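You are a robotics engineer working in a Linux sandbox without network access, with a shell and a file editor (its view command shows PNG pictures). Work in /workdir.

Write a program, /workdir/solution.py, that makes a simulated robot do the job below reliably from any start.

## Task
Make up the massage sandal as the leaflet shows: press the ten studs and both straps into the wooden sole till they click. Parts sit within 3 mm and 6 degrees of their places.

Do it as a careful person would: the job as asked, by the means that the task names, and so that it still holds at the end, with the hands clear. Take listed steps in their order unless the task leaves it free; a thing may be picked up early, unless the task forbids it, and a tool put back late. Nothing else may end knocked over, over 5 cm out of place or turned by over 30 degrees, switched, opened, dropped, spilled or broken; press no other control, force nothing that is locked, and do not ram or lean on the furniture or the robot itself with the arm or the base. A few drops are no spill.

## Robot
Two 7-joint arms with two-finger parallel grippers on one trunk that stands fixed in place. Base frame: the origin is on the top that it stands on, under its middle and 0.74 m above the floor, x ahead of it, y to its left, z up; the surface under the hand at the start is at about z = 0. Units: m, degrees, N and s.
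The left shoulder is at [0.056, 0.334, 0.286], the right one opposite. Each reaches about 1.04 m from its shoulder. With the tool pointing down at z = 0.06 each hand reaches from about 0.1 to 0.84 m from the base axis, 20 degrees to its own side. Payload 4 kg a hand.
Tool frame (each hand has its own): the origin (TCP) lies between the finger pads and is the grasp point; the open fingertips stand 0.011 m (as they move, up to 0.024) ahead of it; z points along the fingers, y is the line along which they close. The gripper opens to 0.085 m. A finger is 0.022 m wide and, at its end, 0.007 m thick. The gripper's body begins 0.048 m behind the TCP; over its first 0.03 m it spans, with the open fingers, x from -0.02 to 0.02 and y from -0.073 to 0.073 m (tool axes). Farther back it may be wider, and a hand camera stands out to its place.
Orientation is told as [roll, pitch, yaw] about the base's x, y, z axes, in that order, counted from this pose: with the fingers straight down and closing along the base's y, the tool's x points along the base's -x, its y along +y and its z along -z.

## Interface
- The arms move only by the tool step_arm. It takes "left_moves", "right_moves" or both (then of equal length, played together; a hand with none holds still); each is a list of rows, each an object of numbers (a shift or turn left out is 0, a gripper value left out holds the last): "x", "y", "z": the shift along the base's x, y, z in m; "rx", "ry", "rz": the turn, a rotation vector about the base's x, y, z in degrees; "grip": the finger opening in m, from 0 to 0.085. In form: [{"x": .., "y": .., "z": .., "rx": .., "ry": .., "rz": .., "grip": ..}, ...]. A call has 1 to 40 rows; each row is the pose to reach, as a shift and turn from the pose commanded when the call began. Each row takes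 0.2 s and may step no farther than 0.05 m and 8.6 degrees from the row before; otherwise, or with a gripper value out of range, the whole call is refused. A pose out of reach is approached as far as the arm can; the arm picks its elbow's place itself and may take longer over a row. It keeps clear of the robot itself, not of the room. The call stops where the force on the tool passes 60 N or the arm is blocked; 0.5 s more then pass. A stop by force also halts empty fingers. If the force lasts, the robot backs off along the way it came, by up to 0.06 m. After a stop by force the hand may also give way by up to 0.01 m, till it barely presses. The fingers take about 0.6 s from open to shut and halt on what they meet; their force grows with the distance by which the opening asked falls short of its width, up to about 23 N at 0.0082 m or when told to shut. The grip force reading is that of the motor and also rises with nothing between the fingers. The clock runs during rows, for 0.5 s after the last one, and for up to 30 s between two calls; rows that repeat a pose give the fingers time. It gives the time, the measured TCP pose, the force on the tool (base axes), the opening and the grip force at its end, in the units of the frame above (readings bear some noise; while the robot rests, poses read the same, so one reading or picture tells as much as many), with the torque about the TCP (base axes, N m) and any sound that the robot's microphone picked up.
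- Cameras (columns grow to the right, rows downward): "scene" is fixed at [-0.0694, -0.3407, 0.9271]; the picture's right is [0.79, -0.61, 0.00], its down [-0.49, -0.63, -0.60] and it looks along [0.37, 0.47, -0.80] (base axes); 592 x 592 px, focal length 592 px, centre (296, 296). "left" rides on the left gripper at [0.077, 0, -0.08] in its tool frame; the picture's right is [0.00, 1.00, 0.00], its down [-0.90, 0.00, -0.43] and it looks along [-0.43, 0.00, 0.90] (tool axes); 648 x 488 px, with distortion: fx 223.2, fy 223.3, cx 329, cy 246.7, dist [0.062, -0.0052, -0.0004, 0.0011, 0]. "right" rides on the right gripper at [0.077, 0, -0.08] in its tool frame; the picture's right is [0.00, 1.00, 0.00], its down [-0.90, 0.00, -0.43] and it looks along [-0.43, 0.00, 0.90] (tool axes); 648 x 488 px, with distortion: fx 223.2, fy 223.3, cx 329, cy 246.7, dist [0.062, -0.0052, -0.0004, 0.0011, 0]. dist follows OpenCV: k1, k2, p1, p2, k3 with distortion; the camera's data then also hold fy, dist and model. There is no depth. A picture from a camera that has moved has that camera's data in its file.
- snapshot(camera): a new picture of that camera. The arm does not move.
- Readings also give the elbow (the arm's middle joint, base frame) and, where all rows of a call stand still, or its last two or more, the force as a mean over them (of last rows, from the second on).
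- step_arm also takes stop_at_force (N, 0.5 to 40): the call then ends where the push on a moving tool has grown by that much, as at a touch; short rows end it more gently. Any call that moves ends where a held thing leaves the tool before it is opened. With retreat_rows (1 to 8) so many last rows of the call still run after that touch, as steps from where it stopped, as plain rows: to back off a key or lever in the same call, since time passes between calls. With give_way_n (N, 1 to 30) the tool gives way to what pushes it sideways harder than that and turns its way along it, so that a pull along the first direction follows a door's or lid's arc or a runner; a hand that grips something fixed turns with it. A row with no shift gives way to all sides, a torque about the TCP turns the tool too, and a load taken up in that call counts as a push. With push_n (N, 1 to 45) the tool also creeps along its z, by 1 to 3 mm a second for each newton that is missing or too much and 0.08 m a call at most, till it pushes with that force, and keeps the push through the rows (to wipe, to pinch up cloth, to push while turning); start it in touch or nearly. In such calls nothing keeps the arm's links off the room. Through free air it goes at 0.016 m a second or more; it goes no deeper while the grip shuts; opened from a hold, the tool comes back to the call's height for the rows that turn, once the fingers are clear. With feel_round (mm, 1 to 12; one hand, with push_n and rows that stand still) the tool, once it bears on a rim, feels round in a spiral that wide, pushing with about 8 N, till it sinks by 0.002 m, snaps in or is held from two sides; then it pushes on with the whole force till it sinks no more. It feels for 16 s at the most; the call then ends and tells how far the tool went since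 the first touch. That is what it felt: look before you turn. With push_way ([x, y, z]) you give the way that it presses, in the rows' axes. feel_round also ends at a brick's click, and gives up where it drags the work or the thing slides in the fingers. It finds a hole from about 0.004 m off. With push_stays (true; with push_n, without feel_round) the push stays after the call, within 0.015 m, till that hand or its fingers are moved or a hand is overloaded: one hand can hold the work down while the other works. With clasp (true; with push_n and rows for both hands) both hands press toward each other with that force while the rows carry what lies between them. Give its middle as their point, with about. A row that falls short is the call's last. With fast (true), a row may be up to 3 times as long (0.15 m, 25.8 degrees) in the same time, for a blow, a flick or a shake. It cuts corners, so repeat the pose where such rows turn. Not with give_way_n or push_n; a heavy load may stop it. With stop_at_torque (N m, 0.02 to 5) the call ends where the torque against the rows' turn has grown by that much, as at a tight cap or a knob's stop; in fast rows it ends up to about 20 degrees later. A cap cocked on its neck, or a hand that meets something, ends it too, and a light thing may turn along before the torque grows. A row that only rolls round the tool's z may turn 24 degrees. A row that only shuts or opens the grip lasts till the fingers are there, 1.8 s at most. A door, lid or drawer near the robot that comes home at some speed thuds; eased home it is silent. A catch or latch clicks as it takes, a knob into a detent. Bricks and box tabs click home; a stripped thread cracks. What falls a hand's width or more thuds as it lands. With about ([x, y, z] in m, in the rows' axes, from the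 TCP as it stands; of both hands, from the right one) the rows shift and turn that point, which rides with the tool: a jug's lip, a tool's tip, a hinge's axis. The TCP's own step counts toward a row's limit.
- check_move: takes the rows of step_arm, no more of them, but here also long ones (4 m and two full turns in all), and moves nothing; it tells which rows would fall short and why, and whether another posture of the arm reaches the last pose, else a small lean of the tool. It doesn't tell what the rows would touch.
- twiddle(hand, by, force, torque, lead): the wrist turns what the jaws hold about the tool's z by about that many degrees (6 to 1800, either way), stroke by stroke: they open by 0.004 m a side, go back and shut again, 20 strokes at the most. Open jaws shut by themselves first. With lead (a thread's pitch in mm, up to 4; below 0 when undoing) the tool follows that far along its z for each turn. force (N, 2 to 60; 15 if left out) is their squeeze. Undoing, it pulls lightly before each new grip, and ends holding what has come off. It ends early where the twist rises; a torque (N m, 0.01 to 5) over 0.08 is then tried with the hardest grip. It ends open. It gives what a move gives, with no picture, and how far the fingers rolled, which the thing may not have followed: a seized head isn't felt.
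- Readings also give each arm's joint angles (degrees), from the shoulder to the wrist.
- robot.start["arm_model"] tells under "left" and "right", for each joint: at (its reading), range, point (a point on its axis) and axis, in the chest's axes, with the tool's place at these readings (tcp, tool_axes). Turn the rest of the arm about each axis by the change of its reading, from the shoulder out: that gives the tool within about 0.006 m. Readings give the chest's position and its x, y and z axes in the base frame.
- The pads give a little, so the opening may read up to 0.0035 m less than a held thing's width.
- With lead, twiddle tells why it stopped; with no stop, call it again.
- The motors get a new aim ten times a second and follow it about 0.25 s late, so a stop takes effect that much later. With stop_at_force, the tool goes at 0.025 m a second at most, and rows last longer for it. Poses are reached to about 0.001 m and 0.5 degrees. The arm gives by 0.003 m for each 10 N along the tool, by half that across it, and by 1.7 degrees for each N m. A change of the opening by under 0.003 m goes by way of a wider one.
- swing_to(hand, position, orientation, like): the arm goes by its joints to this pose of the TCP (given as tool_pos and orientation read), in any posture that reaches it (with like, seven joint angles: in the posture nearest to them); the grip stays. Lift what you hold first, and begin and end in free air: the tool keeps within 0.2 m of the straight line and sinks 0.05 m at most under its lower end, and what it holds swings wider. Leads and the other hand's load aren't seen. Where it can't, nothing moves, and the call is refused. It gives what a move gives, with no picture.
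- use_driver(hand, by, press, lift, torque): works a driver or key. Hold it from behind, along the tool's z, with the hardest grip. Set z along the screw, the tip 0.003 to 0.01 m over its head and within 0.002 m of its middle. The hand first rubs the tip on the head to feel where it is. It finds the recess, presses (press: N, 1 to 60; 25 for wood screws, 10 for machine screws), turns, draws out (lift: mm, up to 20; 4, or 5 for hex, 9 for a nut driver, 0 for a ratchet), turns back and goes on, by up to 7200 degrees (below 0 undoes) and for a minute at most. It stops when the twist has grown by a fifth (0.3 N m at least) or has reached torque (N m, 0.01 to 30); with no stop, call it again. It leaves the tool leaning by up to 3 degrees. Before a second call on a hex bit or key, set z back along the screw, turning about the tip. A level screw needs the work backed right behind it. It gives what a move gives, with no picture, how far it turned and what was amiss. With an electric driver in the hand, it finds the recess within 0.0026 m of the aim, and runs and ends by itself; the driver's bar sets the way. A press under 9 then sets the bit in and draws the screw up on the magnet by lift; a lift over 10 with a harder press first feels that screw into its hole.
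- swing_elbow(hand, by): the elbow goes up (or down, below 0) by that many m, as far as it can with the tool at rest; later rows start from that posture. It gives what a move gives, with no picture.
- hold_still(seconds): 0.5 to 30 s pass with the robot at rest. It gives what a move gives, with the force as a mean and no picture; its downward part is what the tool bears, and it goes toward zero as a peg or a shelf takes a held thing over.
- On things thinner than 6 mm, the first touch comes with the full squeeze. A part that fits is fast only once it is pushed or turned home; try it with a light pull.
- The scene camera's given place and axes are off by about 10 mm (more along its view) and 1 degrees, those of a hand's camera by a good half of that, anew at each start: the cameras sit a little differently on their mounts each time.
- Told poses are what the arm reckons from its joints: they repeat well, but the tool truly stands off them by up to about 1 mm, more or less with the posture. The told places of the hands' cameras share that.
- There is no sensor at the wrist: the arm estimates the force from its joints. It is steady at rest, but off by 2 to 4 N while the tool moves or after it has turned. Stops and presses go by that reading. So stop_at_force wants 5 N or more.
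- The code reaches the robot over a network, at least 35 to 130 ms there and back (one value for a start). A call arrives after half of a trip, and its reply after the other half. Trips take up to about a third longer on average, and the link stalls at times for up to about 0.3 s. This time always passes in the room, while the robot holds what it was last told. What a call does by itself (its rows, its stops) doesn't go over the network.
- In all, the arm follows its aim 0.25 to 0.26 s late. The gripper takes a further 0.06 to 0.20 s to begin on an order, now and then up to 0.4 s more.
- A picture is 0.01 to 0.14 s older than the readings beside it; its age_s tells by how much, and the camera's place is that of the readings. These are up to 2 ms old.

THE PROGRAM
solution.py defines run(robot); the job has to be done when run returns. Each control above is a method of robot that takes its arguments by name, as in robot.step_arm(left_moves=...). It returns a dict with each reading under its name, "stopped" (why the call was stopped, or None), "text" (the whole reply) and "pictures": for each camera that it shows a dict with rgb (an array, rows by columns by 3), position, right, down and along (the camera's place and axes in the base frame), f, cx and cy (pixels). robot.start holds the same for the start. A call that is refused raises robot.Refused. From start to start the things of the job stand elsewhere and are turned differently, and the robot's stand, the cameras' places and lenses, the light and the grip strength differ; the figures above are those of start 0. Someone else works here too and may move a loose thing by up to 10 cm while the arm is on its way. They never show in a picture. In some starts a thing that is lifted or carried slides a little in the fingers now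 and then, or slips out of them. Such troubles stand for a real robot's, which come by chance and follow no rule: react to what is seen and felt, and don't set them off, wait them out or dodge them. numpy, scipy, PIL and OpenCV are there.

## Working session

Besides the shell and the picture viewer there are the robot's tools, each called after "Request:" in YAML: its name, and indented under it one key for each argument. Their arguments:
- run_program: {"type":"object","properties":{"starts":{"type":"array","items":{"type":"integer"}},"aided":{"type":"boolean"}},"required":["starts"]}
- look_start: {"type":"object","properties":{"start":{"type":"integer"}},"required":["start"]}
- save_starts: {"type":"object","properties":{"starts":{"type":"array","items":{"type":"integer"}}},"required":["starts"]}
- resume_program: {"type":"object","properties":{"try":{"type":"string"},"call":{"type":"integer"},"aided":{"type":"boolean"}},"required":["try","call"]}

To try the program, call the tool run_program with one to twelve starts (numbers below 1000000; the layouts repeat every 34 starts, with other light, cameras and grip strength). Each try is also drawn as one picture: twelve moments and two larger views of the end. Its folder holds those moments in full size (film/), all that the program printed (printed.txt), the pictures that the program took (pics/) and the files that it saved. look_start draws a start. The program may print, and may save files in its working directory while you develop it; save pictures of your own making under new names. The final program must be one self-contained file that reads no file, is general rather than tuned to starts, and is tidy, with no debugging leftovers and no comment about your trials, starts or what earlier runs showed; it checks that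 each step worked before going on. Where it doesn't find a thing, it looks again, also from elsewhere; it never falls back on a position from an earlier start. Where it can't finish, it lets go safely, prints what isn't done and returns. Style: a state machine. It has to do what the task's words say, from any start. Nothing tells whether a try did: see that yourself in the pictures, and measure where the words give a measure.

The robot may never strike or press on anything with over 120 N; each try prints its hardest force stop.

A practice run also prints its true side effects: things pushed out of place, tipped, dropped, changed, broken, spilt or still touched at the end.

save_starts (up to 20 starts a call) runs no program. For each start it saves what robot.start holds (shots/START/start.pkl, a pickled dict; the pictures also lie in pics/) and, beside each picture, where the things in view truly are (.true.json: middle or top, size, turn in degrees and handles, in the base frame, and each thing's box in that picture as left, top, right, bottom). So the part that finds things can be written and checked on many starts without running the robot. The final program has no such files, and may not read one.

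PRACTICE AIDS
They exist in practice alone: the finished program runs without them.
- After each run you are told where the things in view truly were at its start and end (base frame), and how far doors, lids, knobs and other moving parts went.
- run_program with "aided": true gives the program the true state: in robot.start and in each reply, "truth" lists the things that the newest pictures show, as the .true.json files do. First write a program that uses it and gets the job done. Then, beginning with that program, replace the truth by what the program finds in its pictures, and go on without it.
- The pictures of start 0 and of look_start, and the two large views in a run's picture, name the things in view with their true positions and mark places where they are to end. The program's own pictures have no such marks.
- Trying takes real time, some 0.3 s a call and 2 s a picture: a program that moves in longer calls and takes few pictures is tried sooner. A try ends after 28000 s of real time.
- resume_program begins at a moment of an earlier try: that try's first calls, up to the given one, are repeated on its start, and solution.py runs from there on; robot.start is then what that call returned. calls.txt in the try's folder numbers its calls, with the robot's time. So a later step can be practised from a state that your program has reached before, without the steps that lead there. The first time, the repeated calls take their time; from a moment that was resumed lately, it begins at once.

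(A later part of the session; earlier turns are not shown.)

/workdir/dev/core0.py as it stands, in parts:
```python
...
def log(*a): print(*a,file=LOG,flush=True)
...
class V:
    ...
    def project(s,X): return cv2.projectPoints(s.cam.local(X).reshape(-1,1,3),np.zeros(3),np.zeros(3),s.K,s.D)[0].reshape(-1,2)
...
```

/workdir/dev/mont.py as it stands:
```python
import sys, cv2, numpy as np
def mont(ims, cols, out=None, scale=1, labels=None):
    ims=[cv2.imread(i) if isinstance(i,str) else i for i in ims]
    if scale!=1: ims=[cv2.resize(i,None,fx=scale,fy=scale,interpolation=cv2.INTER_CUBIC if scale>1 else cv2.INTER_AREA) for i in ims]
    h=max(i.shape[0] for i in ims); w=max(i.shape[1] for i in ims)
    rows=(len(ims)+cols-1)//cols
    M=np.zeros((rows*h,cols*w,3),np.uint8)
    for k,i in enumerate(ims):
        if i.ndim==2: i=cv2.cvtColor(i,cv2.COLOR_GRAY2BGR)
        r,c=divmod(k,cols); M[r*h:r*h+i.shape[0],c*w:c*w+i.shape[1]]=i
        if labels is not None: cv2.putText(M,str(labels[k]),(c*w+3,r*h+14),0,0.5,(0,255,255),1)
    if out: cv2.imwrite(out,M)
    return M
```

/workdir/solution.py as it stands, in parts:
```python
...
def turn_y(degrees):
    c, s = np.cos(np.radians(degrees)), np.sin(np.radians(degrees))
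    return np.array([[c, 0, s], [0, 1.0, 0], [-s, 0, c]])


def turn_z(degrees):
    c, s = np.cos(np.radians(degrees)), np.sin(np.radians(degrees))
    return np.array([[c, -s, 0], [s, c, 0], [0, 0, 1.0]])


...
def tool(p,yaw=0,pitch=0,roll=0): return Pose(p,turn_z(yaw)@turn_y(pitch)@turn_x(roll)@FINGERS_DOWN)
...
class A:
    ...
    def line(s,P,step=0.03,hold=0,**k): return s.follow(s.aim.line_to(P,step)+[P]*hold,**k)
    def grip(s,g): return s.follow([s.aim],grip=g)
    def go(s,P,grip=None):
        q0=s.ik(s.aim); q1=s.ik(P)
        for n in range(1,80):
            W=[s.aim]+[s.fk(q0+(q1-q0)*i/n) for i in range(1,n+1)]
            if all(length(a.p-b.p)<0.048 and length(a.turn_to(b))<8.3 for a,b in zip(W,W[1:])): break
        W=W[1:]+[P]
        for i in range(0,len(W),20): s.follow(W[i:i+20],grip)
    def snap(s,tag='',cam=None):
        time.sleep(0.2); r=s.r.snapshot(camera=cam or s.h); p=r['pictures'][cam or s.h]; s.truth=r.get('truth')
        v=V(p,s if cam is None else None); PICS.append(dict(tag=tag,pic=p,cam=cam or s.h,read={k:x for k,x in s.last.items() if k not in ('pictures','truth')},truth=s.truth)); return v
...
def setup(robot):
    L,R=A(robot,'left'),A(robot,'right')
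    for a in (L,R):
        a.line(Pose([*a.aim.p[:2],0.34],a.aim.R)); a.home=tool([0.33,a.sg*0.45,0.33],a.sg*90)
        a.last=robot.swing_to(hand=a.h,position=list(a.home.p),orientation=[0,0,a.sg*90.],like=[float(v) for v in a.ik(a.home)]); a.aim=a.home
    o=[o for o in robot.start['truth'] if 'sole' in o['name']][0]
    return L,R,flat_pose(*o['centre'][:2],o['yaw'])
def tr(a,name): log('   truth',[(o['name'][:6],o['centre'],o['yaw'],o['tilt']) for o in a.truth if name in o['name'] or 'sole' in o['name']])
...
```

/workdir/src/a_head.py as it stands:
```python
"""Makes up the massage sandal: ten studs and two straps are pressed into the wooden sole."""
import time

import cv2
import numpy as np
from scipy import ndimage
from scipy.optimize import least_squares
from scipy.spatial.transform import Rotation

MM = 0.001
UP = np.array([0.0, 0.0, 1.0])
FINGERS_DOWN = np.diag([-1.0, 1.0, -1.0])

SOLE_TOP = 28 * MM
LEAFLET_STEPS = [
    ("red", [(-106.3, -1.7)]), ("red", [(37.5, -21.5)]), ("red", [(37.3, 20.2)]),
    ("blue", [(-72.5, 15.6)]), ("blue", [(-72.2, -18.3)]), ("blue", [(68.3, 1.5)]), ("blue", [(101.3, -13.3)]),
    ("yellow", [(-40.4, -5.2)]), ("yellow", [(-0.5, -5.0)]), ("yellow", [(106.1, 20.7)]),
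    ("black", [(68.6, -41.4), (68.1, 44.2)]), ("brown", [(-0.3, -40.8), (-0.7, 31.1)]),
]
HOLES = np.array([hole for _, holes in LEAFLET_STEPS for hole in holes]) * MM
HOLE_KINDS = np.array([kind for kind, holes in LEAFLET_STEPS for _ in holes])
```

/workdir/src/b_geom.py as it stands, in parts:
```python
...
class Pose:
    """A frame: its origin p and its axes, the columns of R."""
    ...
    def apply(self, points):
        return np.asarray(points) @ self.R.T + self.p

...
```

View /workdir/v/a.png

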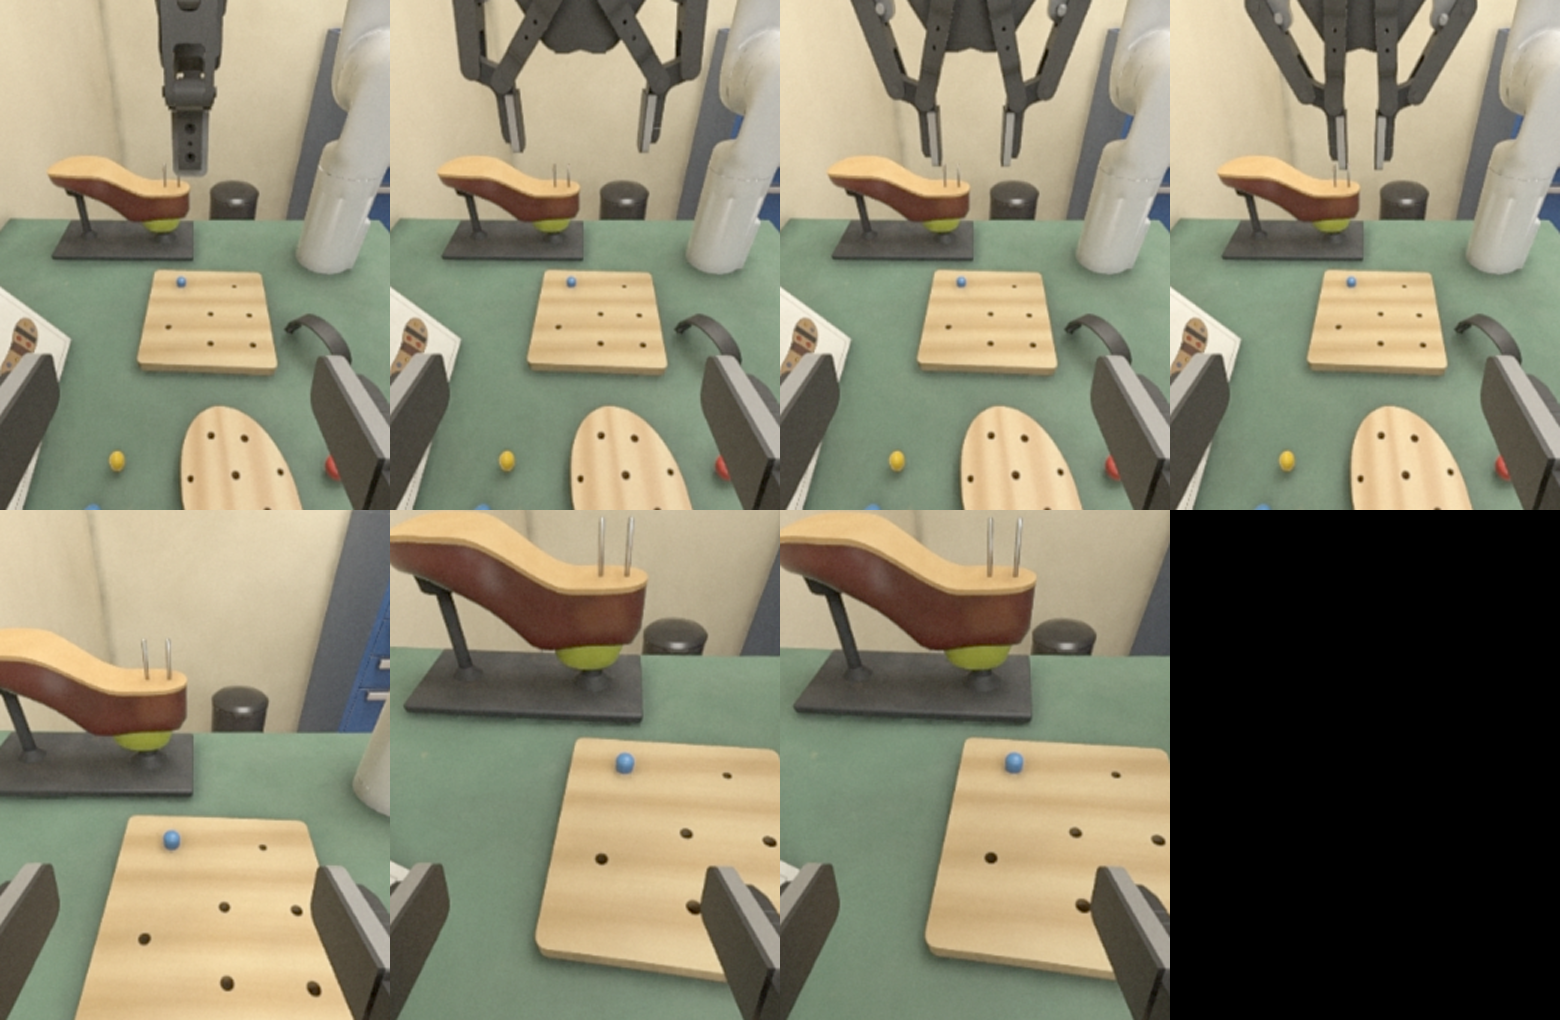

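```bash
cd /workdir; cat src/a_head.py src/b_geom.py dev/core0.py > dev/c0.py; python3 - <<'E'
import sys; sys.path.insert(0,'dev')
from mont import *; from c0 import *
L=pickle.load(open('runs/006_start32/log.pkl','rb'))
x=[l for l in L if l['tag']=='mount' and l['cam']=='left'][0]['x']
class a: mount=Pose(x[:3],Rotation.from_rotvec(x[3:6]).as_matrix())
g=lambda i:np.uint8(255*(i/255.)**0.7)
ims=[];st=[]
for i,l in enumerate([l for l in L if l['tag'] in('hand','red','blue','yellow')]):
    v=V(l['pic'],a); r=l['read']; T=Pose(r['right_tool_pos'],Rotation.from_euler('xyz',r['right_orientation'],degrees=True).as_matrix()@FINGERS_DOWN)
    s,u0,z0,z1,gr=(0.5,120,-260,40,20) if l['tag']=='hand' else (0.125,30,-5,45,5)
    U,Z=np.meshgrid(np.arange(-u0,u0,s),np.arange(z0,z1,s)); P=np.zeros(U.shape+(3,)); P[...,0 if i==0 else 1]=U; P[...,2]=Z
    uv=v.project(T.apply(P.reshape(-1,3)*MM)).reshape(*U.shape,2).astype(np.float32)
    im=g(cv2.remap(v.rgb[:,:,::-1].copy(),uv,None,cv2.INTER_CUBIC))
    for u in range(-u0,u0,gr):
        cv2.putText(im,str(u),(int((u+u0)/s)-8,10),0,0.35,(0,0,255))
        for z in range(z0,z1,gr): cv2.circle(im,(int((u+u0)/s),int((z-z0)/s)),1,(0,0,255),-1); cv2.putText(im,str(z),(0,int((z-z0)/s)+4),0,0.35,(0,0,255))
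    (ims if l['tag']=='hand' else st).append(im)
cv2.imwrite('v/a.png',np.vstack([np.hstack(ims),np.hstack(st+[st[0]*0])]))
E
```

```text
(no output)
```

View /workdir/v/a.png

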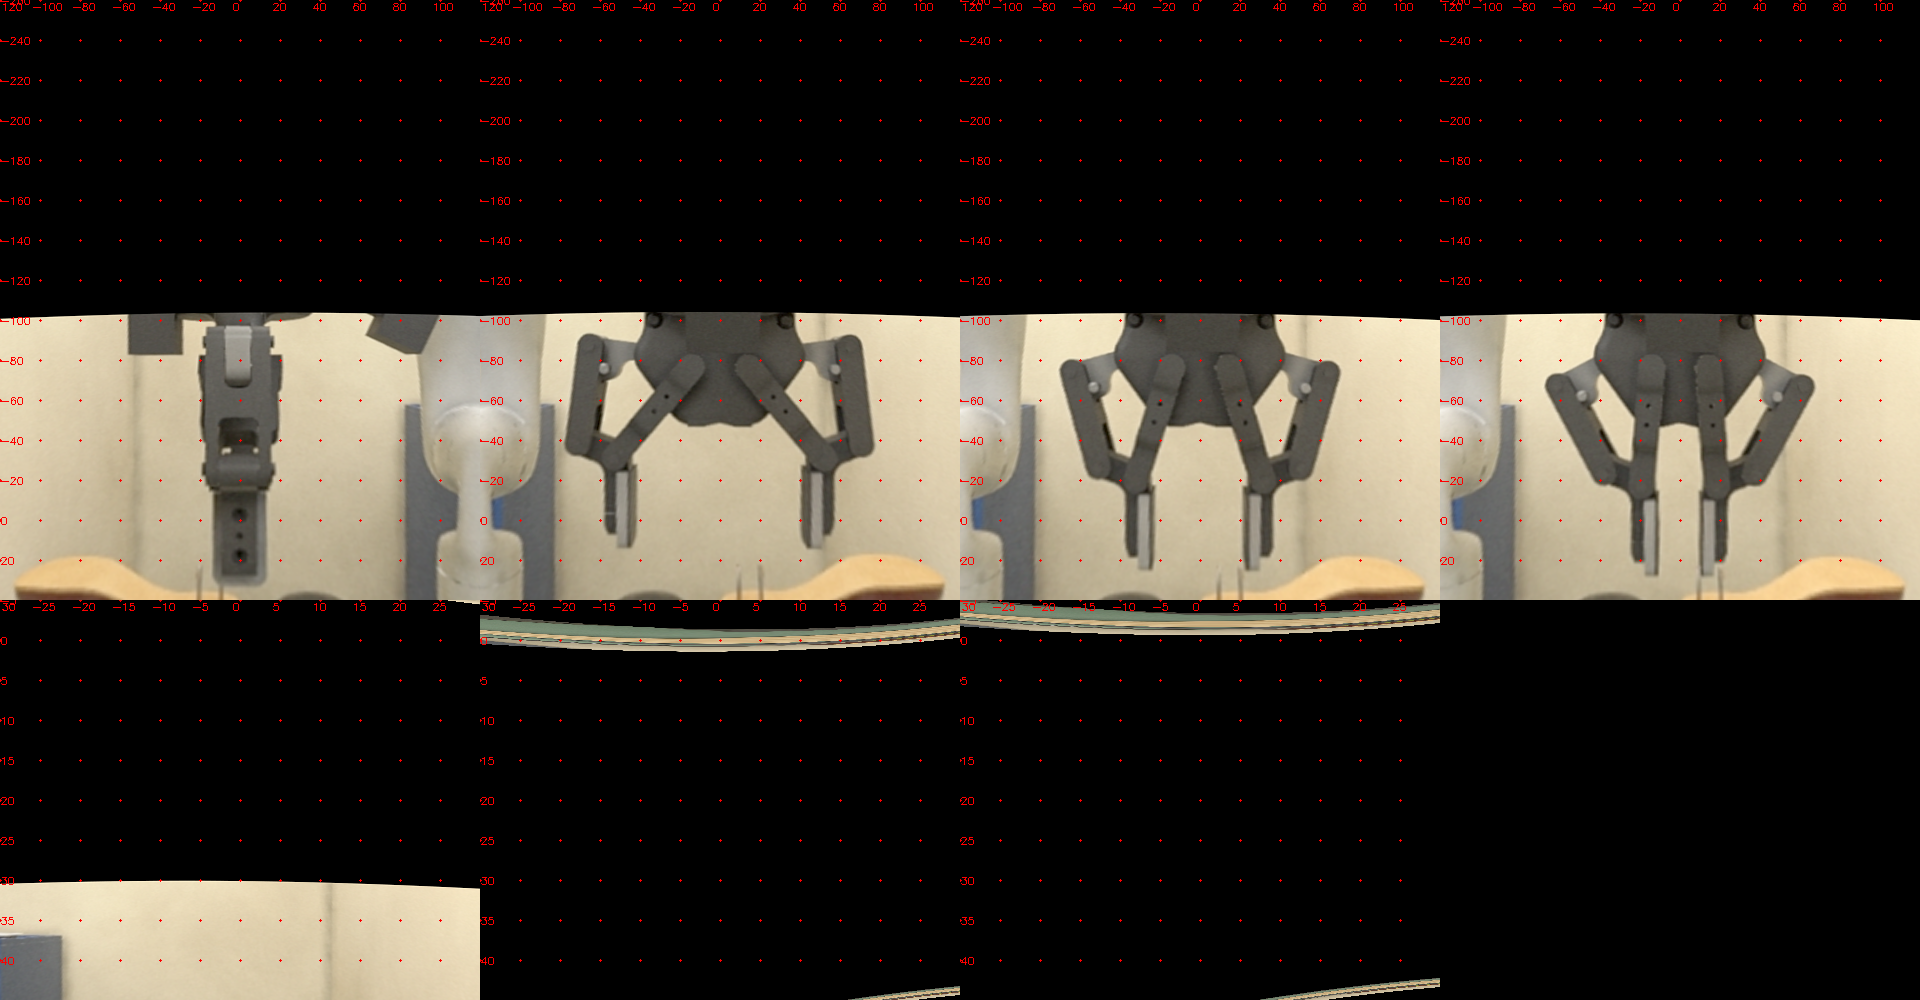

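```bash
cd /workdir; cat > dev/e5.py <<'E'
def main(robot):
    L,R,s0=setup(robot); T=robot.start['truth']
    def eye(tgt,d):
        Rm=turn_z(-90)@turn_y(-105)@turn_z(180)@FINGERS_DOWN
        return Pose(np.array(tgt)+[0,d,0]-Rm@[0.077,0,-0.08],Rm)
    show=np.array([0.33,-0.2,0.42])
    L.go(tool([0.33,0.2,0.33],120)); L.go(eye(show+[0,0,0.1],0.3))
    for yaw,g in ((0,0.02),(-90,0.02)):
        R.go(tool(show,yaw),grip=g); L.last=R.last; L.snap('hand')
    L.line(eye(show+[0,0,-0.03],0.3)); 
    for n,p,zt in (('red',(0.154,0.037),0.016),('blue',(0.387,0.08),0.016),('yellow',(0.374,0.034),0.018),('black',(0.133,-0.111),0.045)):
        R.go(R.home); L.go(tool([0.33,0.2,0.33],120)); L.go(L.home)
        y=-60 if n=='black' else -10; g=0.045 if n=='black' else 0.032
        R.go(tool([*p,0.14],y),grip=g); R.line(tool([*p,zt+0.024],y),0.02); R.grip(0); R.line(tool([*p,0.2],y))
        R.go(tool(show,0 if n=='black' else -90)); L.go(tool([0.33,0.2,0.33],120)); L.go(eye(show+[0,0,-0.03],0.3)); b=L.aim
        L.line(eye(show+[0,0,-0.04 if n=='black' else -0.028],0.11 if n=='black' else 0.07)); L.snap(n); L.line(b)
        L.go(tool([0.33,0.2,0.33],120)); L.go(L.home)
        R.go(tool([*p,0.2],y)); R.line(tool([*p,zt+0.024],y),0.02); R.grip(g); R.line(tool([*p,0.2],y)); R.snap(); tr(R,n)
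E
cat dev/c0.py dev/e5.py > solution.py; sed -n 22,36p runs/006_start32/log.txt | cut -c1-250
```

```text
r 1.7 [300. -80. 300.] err [ 0.2 -0.4  0.4] [-0.1 -0.1  0.1] F [-0.2, -0.1, -1.6] gap 0.0204  
r 0.8 [300. -80. 300.] err [ 0.2 -0.5  0.4] [-0.1 -0.1  0.1] F [-0.2, -0.1, -1.5] gap 0.0204  
l 1.7 [300.  122.7 169.9] err [ 0.2  0.5 -0.5] [-0.1 -0.1 -0. ] F [-1.2, -2.5, -0.8] gap 0.0853  
r 4.5 [154.  37. 140.] err [-0.6 -0.5 -0.4] [ 0.   0.2 -0. ] F [-0.4, 0.1, -0.1] gap 0.0323  
r 1.6 [154.  37.  40.] err [-0.2 -0.6 -0.2] [ 0.1  0.3 -0.1] F [-0.4, 0.1, -0.9] gap 0.0319  
r 1.2 [154.  37.  40.] err [-0.2 -0.7 -0.1] [ 0.1  0.3 -0.1] F [-0.3, 0.0, -1.0] gap 0.0  
r 1.4 [154.  37. 140.] err [-0.1 -0.1  0.5] [ 0.1  0.2 -0.1] F [1.4, -0.6, -2.5] gap 0.0  
r 2.8 [300. -80. 300.] err [-0.4 -0.4 -0.4] [ 0.   0.  -0.1] F [-0.7, -1.9, -1.3] gap 0.0  
l 12.3 [300.  -77.3 169.9] err [-0.5 -0.8 -0. ] [ 0.2 -0.  -0.1] F [-1.9, -1.3, -1.1] gap 0.0853  
l 2.6 [300.  122.7 169.9] err [-0.5  0.5 -0.2] [ 0.1 -0.1 -0. ] F [-0.8, -2.7, -1.9] gap 0.0853  
r 7.9 [154.  37. 140.] err [-0.5 -0.2  0. ] [-0.  -0.2 -0. ] F [0.1, -1.2, -0.4] gap 0.0  
r 1.8 [154.  37.  40.] err [ 0.2 -0.2 -0.2] [-0.1 -0.1 -0.1] F [-0.8, -0.7, -1.1] gap 0.0  
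r 1.1 [154.  37.  40.] err [ 0.2 -0.2 -0.1] [-0.  -0.1 -0.1] F [-0.7, -0.8, -1.4] gap 0.0319  
r 1.4 [154.  37. 140.] err [-0.2 -0.3  0. ] [ 0.1 -0.1 -0.1] F [-0.8, -0.1, -3.3] gap 0.0319  
   truth [('wooden', [0.249, 0.12, 0.014], -85.0, 0), ('red ma', [0.091, 0.097, 0.009], -94.0, 55), ('red ma', [0.155, 0.273, 0.012], -157.0, 0), ('red ma', [0.372, 0.262, 0.012], 63.0, 0)]
```

Request:
run_program:
  starts: [32]
  aided: true

```text
start 32: the program ran to its end; ended at 245 s after 101 calls; force stops 0; side effects: none; picture: runs/007_start32/film.png
truly, at the start (base frame, m): wooden sole middle [0.249, 0.12, 0.014], turned -85.0 degrees; red massage stud middle [0.154, 0.037, 0.012], turned -78.0 degrees; blue massage stud middle [0.16, 0.333, 0.012], turned 150.0 degrees; blue massage stud middle [0.318, -0.232, 0.02], turned -13.0 degrees; yellow massage stud middle [0.395, 0.14, 0.014], turned -167.0 degrees; yellow massage stud middle [0.15, 0.133, 0.014], turned 147.0 degrees; red massage stud middle [0.155, 0.273, 0.012], turned -157.0 degrees; red massage stud middle [0.372, 0.262, 0.012], turned 63.0 degrees; blue massage stud middle [0.156, 0.173, 0.012], turned 21.0 degrees; yellow massage stud middle [0.374, 0.034, 0.014], turned -169.0 degrees; blue massage stud middle [0.387, 0.08, 0.012], turned -41.0 degrees; brown instep strap middle [0.353, 0.559, 0.035], turned 90.0 degrees; black toe strap middle [0.133, -0.111, 0.028], turned 30.0 degrees; upturned shoe middle [0.428, -0.38, 0.08], turned -90.0 degrees; sandal parts board middle [0.277, -0.173, 0.009], turned -92.0 degrees; sandal leaflet middle [0.552, 0.087, 0.133], turned -86.0 degrees
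truly, at the end (base frame, m): wooden sole middle [0.249, 0.12, 0.014], turned -85.0 degrees; red massage stud middle [0.154, 0.036, 0.012], turned -78.0 degrees; blue massage stud middle [0.16, 0.333, 0.012], turned 150.0 degrees; yellow massage stud middle [0.395, 0.14, 0.014], turned -167.0 degrees; yellow massage stud middle [0.15, 0.133, 0.014], turned 147.0 degrees; red massage stud middle [0.155, 0.273, 0.012], turned -157.0 degrees; red massage stud middle [0.372, 0.262, 0.012], turned 63.0 degrees; blue massage stud middle [0.156, 0.173, 0.012], turned 21.0 degrees; yellow massage stud middle [0.378, 0.048, 0.007], turned 162.0 degrees; blue massage stud middle [0.387, 0.08, 0.012], turned -43.0 degrees; brown instep strap middle [0.353, 0.559, 0.035], turned 90.0 degrees; black toe strap middle [0.159, -0.092, 0.013], turned -19.0 degrees; sandal parts board middle [0.277, -0.173, 0.009], turned -92.0 degrees; sandal parts board middle [0.286, 0.415, 0.009], turned -88.0 degrees; upturned shoe middle [0.428, -0.38, 0.08], turned -90.0 degrees
```

```bash
cd /workdir; grep -n -B4 -E "truth" runs/007_start32/log.txt | cut -c1-200 | grep -v truth; grep -E "stopped|heard|reach" runs/007_start32/log.txt | cut -c1-300; python3 - <<'E'
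import sys; sys.path.insert(0,'dev')
from mont import *; from c0 import *
L=pickle.load(open('runs/006_start32/log.pkl','rb'))
x=[l for l in L if l['tag']=='mount' and l['cam']=='left'][0]['x']
L=pickle.load(open('runs/007_start32/log.pkl','rb'))
class a: mount=Pose(x[:3],Rotation.from_rotvec(x[3:6]).as_matrix())
g=lambda i:np.uint8(255*(i/255.)**0.7)
ims=[];st=[]
for i,l in enumerate([l for l in L if l['tag'] in('hand','red','blue','yellow','black')]):
    v=V(l['pic'],a); r=l['read']; T=Pose(r['right_tool_pos'],Rotation.from_euler('xyz',r['right_orientation'],degrees=True).as_matrix()@FINGERS_DOWN)
    s,u0,z0,z1,gr=(0.5,120,-260,40,20) if l['tag']=='hand' else (0.125,30,-5,45,5) if l['tag']!='black' else (0.25,60,-20,80,10)
    U,Z=np.meshgrid(np.arange(-u0,u0,s),np.arange(z0,z1,s)); P=np.zeros(U.shape+(3,)); P[...,0 if i in(0,5) else 1]=U; P[...,2]=Z
    uv=v.project(T.apply(P.reshape(-1,3)*MM)).reshape(*U.shape,2).astype(np.float32)
    im=g(cv2.remap(v.rgb[:,:,::-1].copy(),uv,None,cv2.INTER_CUBIC))
    for u in range(-u0,u0,gr):
        cv2.putText(im,str(u),(int((u+u0)/s)-8,10),0,0.35,(0,0,255))
        for z in range(z0,z1,gr): cv2.circle(im,(int((u+u0)/s),int((z-z0)/s)),1,(0,0,255),-1); cv2.putText(im,str(z),(0,int((z-z0)/s)+4),0,0.35,(0,0,255))
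    (ims if l['tag']=='hand' else st).append(im)
cv2.imwrite('v/a.png',np.vstack([np.hstack(ims+[ims[0]*0]*2),np.hstack(st)]))
E
```

```text
26-r 29.6 [154.  37. 200.] err [-0.1  0.5 -0.4] [-0.2  0.1  0. ] F [0.9, -0.9, -0.5] gap 0.0199  
27-r 2.2 [154.  37.  40.] err [-0.5 -0.5  0.1] [-0.1  0.1 -0.1] F [-0.6, -0.8, 0.5] gap 0.0199  
28-r 1.5 [154.  37.  40.] err [-0.7  0.   0.1] [-0.2  0.  -0.1] F [-0.3, -1.3, -1.0] gap 0.0323  
29-r 1.8 [154.  37. 200.] err [-0.4  0.   0.5] [ 0.   0.  -0.1] F [-0.2, -0.1, -2.5] gap 0.0323  
--
47-r 29.7 [387.  80. 200.] err [-0.3  0.4  0. ] [0. 0. 0.] F [-0.3, -0.4, -0.5] gap 0.0155  
48-r 2.2 [387.  80.  40.] err [0.1 0.3 0.8] [ 0.   0.  -0.1] F [0.1, -0.5, 0.6] gap 0.0155  
49-r 1.2 [387.  80.  40.] err [-0.4 -0.2 -0.1] [ 0.   0.  -0.1] F [-0.6, -0.7, -1.1] gap 0.0315  
50-r 1.8 [387.  80. 200.] err [-0.6 -0.2  0.7] [ 0.1 -0.1 -0.1] F [-0.5, -0.3, -1.9] gap 0.0315  
--
68-r 29.3 [374.  34. 200.] err [ 0.1 -1.1 -2.7] [-0.2  0.3 -0.2] F [-0.9, -0.6, -1.9] gap 0.0  
69-r 2.3 [374.  34.  42.] err [3.7 4.  9.2] [ 0.5 -0.3 -0.2] F [-0.3, 0.1, 19.9] gap 0.0  
70-r 1.6 [374.  34.  42.] err [3.6 3.8 9.1] [ 0.6 -0.3 -0.3] F [-0.3, -0.4, -1.4] gap 0.0319  
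71-r 1.8 [374.  34. 200.] err [ 0.  -0.9 -1.8] [-0.1  0.2 -0.2] F [-0.1, 0.4, -3.6] gap 0.0319  
--
89-r 28.7 [ 133. -111.  200.] err [-0.4 -1.5 -2.7] [-0.2  0.3 -0.1] F [0.7, -1.0, -0.9] gap 0.026  
90-r 2.0 [ 133. -111.   69.] err [ 0.5 -1.5  0.2] [-0.2  0.3 -0.2] F [1.3, -2.2, 9.6] gap 0.026  
91-r 2.1 [ 133. -111.   69.] err [ 0.1 -1.6  0.2] [-0.2  0.3 -0.2] F [0.5, 0.0, -1.1] gap 0.0451  
92-r 1.5 [ 133. -111.  200.] err [ 0.  -1.5 -2.4] [ 0.1  0.  -0.1] F [0.0, -0.9, -1.4] gap 0.0451  
l 2.8 [330.    2.8 336.3] err [ 0.5 -0.2 47.8] [ 0.4 -0.1 -0.2] F [-1.2, -2.2, 0.7] gap 0.0853  ['left hand out of reach, approached as far as the arm can: row 4 (row 4: joint 6, 7 at its end (1 is at the sho']
r 1.1 [374.  34. 200.] err [   0.2    2.1 -127.5] [ 0.3 -0.6  0. ] F [-1.0, -0.8, -2.5] gap 0.0  ['stopped in row 3 (right hand): the held thing left the tool; the commanded pose is now the measured one']
```

View /workdir/v/a.png

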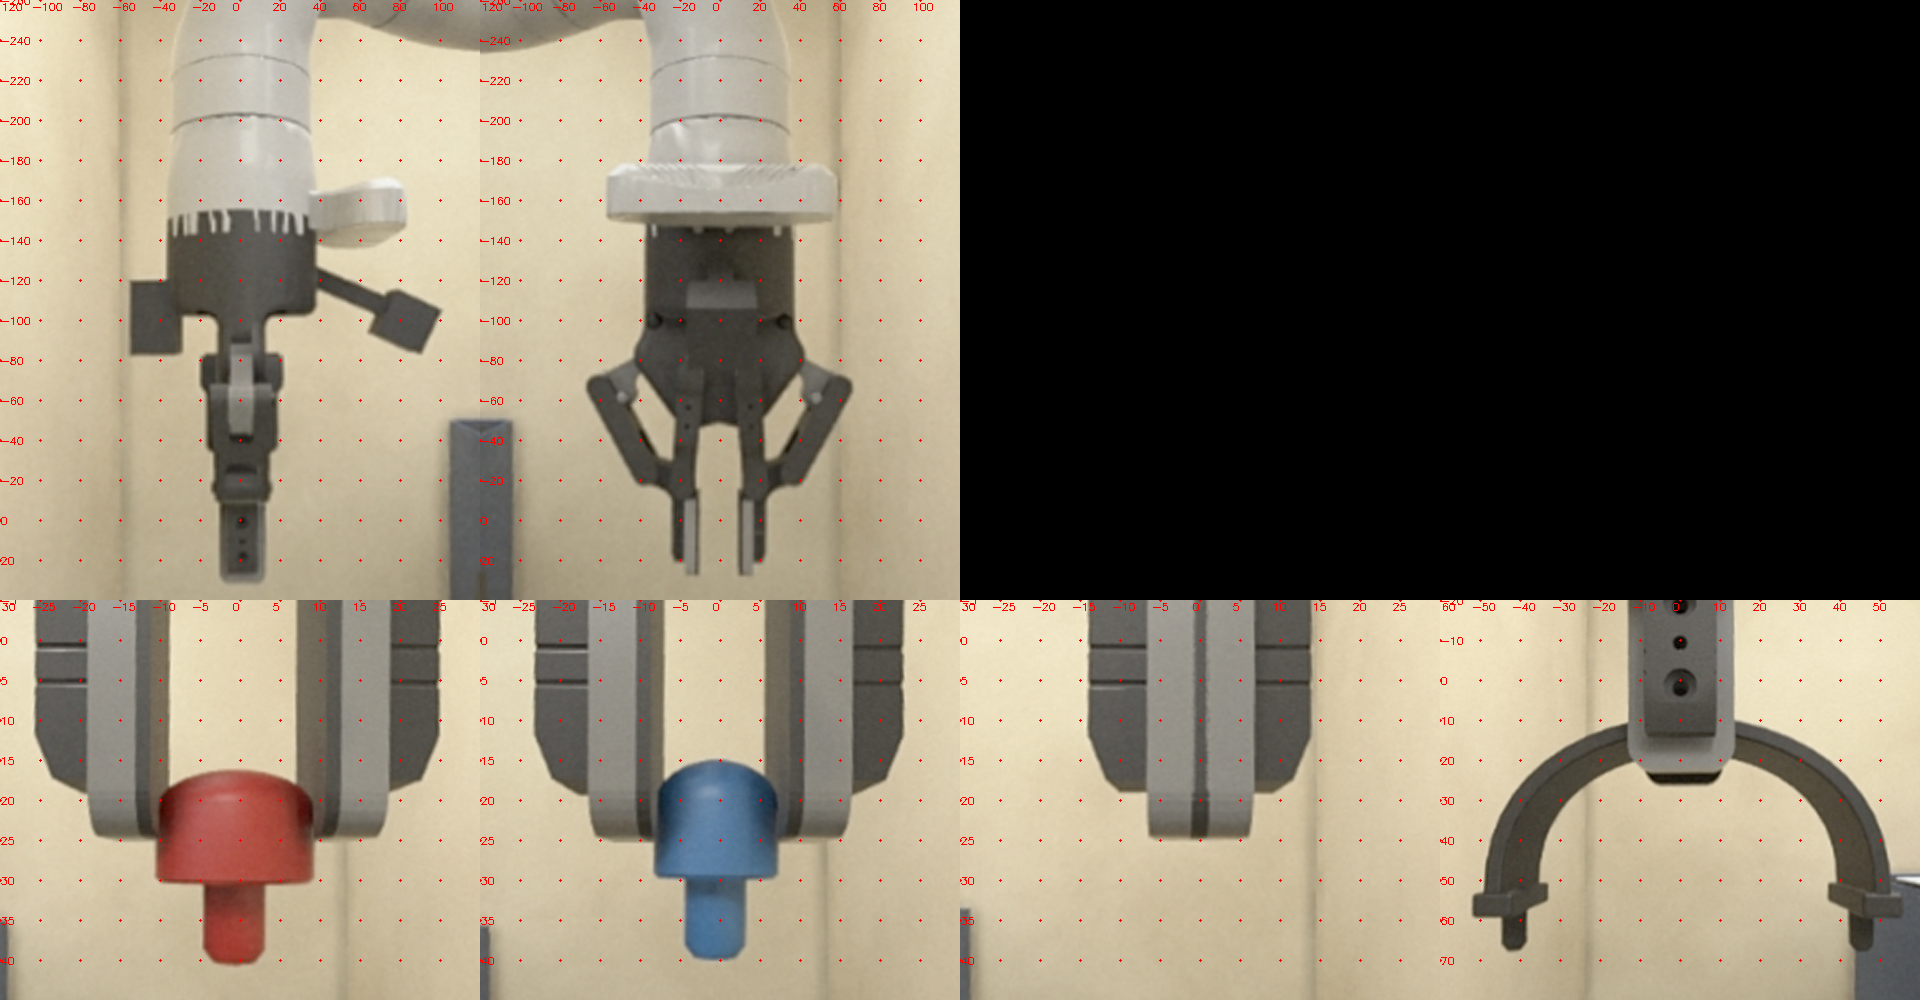

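```bash
cd /workdir && ls -la . src dev runs && cat src/a_head.py src/b_geom.py
```

```text
.:
total 48
drwxr-xr-x  9 agent agent  4096 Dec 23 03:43 .
drwxr-xr-x 22 root  root   4096 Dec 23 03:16 ..
drwxr-xr-x  2 agent agent  4096 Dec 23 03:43 dev
-rw-r--r--  1 agent agent     0 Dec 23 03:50 log.txt
drwxr-xr-x  2 agent agent  4096 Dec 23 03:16 pics
drwxr-xr-x 11 agent agent  4096 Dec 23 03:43 runs
drwxr-xr-x 36 agent agent  4096 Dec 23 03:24 shots
-rw-r--r--  1 agent agent 11059 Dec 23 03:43 solution.py
drwxr-xr-x  2 agent agent  4096 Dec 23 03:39 src
drwxr-xr-x  3 agent agent  4096 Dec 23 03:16 start0
drwxr-xr-x  2 agent agent  4096 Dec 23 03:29 v

dev:
total 76
drwxr-xr-x 2 agent agent 4096 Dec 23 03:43 .
drwxr-xr-x 9 agent agent 4096 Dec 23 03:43 ..
-rw-r--r-- 1 agent agent 2536 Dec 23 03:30 ba.py
-rw-r--r-- 1 agent agent 9791 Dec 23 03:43 c0.py
-rw-r--r-- 1 agent agent  698 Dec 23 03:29 cam.py
-rw-r--r-- 1 agent agent 2211 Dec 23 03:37 col.py
-rw-r--r-- 1 agent agent 6351 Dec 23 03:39 core0.py
-rw-r--r-- 1 agent agent 1005 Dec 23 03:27 e1.py
-rw-r--r-- 1 agent agent 1604 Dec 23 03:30 e2.py
-rw-r--r-- 1 agent agent 1478 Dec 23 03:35 e3.py
-rw-r--r-- 1 agent agent 2721 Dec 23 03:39 e4.py
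-rw-r--r-- 1 agent agent 1268 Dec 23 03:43 e5.py
-rw-r--r-- 1 agent agent 2664 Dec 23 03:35 kin.py
-rw-r--r-- 1 agent agent  725 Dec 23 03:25 mont.py
-rw-r--r-- 1 agent agent  284 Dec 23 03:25 truth.py
-rw-r--r-- 1 agent agent 2443 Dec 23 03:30 xlib.py

runs:
total 44
drwxr-xr-x 11 agent agent 4096 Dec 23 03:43 .
drwxr-xr-x  9 agent agent 4096 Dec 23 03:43 ..
drwxr-xr-x  4 agent agent 4096 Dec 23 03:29 003_start0
drwxr-xr-x  4 agent agent 4096 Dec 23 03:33 004_start0
drwxr-xr-x  4 agent agent 4096 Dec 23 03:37 005_start27
drwxr-xr-x  4 agent agent 4096 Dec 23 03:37 005_start28
drwxr-xr-x  4 agent agent 4096 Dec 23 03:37 005_start32
drwxr-xr-x  4 agent agent 4096 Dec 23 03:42 006_start27
drwxr-xr-x  4 agent agent 4096 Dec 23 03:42 006_start28
drwxr-xr-x  4 agent agent 4096 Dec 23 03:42 006_start32
drwxr-xr-x  4 agent agent 4096 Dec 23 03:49 007_start32

src:
total 16
drwxr-xr-x 2 agent agent 4096 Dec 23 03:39 .
drwxr-xr-x 9 agent agent 4096 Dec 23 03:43 ..
-rw-r--r-- 1 agent agent  902 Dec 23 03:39 a_head.py
-rw-r--r-- 1 agent agent 2538 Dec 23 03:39 b_geom.py
"""Makes up the massage sandal: ten studs and two straps are pressed into the wooden sole."""
import time

import cv2
import numpy as np
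from scipy import ndimage
from scipy.optimize import least_squares
from scipy.spatial.transform import Rotation

MM = 0.001
UP = np.array([0.0, 0.0, 1.0])
FINGERS_DOWN = np.diag([-1.0, 1.0, -1.0])

SOLE_TOP = 28 * MM
LEAFLET_STEPS = [
    ("red", [(-106.3, -1.7)]), ("red", [(37.5, -21.5)]), ("red", [(37.3, 20.2)]),
    ("blue", [(-72.5, 15.6)]), ("blue", [(-72.2, -18.3)]), ("blue", [(68.3, 1.5)]), ("blue", [(101.3, -13.3)]),
    ("yellow", [(-40.4, -5.2)]), ("yellow", [(-0.5, -5.0)]), ("yellow", [(106.1, 20.7)]),
    ("black", [(68.6, -41.4), (68.1, 44.2)]), ("brown", [(-0.3, -40.8), (-0.7, 31.1)]),
]
HOLES = np.array([hole for _, holes in LEAFLET_STEPS for hole in holes]) * MM
HOLE_KINDS = np.array([kind for kind, holes in LEAFLET_STEPS for _ in holes])


# ------------------------------------------------------------------------------------ geometry

def turn_x(degrees):
    c, s = np.cos(np.radians(degrees)), np.sin(np.radians(degrees))
    return np.array([[1.0, 0, 0], [0, c, -s], [0, s, c]])


def turn_y(degrees):
    c, s = np.cos(np.radians(degrees)), np.sin(np.radians(degrees))
    return np.array([[c, 0, s], [0, 1.0, 0], [-s, 0, c]])


def turn_z(degrees):
    c, s = np.cos(np.radians(degrees)), np.sin(np.radians(degrees))
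    return np.array([[c, -s, 0], [s, c, 0], [0, 0, 1.0]])


def wrap(degrees):
    return (degrees + 180) % 360 - 180


def heading(vector):
    return np.degrees(np.arctan2(vector[1], vector[0]))


def length(vectors):
    return np.sqrt(np.sum(np.square(vectors), axis=-1))


def angle_between(a, b):
    return np.degrees(np.arccos(np.clip(a @ b / length(a) / length(b), -1, 1)))


def at_height(points, z):
    points = np.reshape(points, (-1, 2))
    return np.c_[points, np.full(len(points), z)]


def grid(*axes):
    return np.stack(np.meshgrid(*axes, indexing="ij"), -1).reshape(-1, len(axes)).astype(float)


def ramp(values, zero, one):
    return np.clip((values - zero) / (one - zero), 0, 1)


class Pose:
    """A frame: its origin p and its axes, the columns of R."""

    def __init__(self, p=(0, 0, 0), R=np.eye(3)):
        self.p, self.R = np.array(p, float), np.array(R, float)

    def __matmul__(self, other):
        return Pose(self.p + self.R @ other.p, self.R @ other.R)

    def inverse(self):
        return Pose(-self.R.T @ self.p, self.R.T)

    def apply(self, points):
        return np.asarray(points) @ self.R.T + self.p

    def local(self, points):
        return (np.asarray(points) - self.p) @ self.R

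    def shifted(self, shift):
        return Pose(self.p + shift, self.R)

    def turn_to(self, other):
        """The rotation vector, in degrees about the base axes, that leads to the other pose."""
        return Rotation.from_matrix(other.R @ self.R.T).as_rotvec(degrees=True)

    def line_to(self, other, step=45 * MM, turn=8.0):
        """Evenly spaced poses on the straight way to the other pose."""
        shift, rotation = other.p - self.p, self.turn_to(other)
        count = int(max(1, np.ceil(length(shift) / step), np.ceil(length(rotation) / turn)))
        return [Pose(self.p + shift * t, Rotation.from_rotvec(rotation * t, degrees=True).as_matrix() @ self.R)
                for t in np.arange(1, count + 1) / count]


def flat_pose(x, y, yaw, z=0.0):
    return Pose((x, y, z), turn_z(yaw))
```

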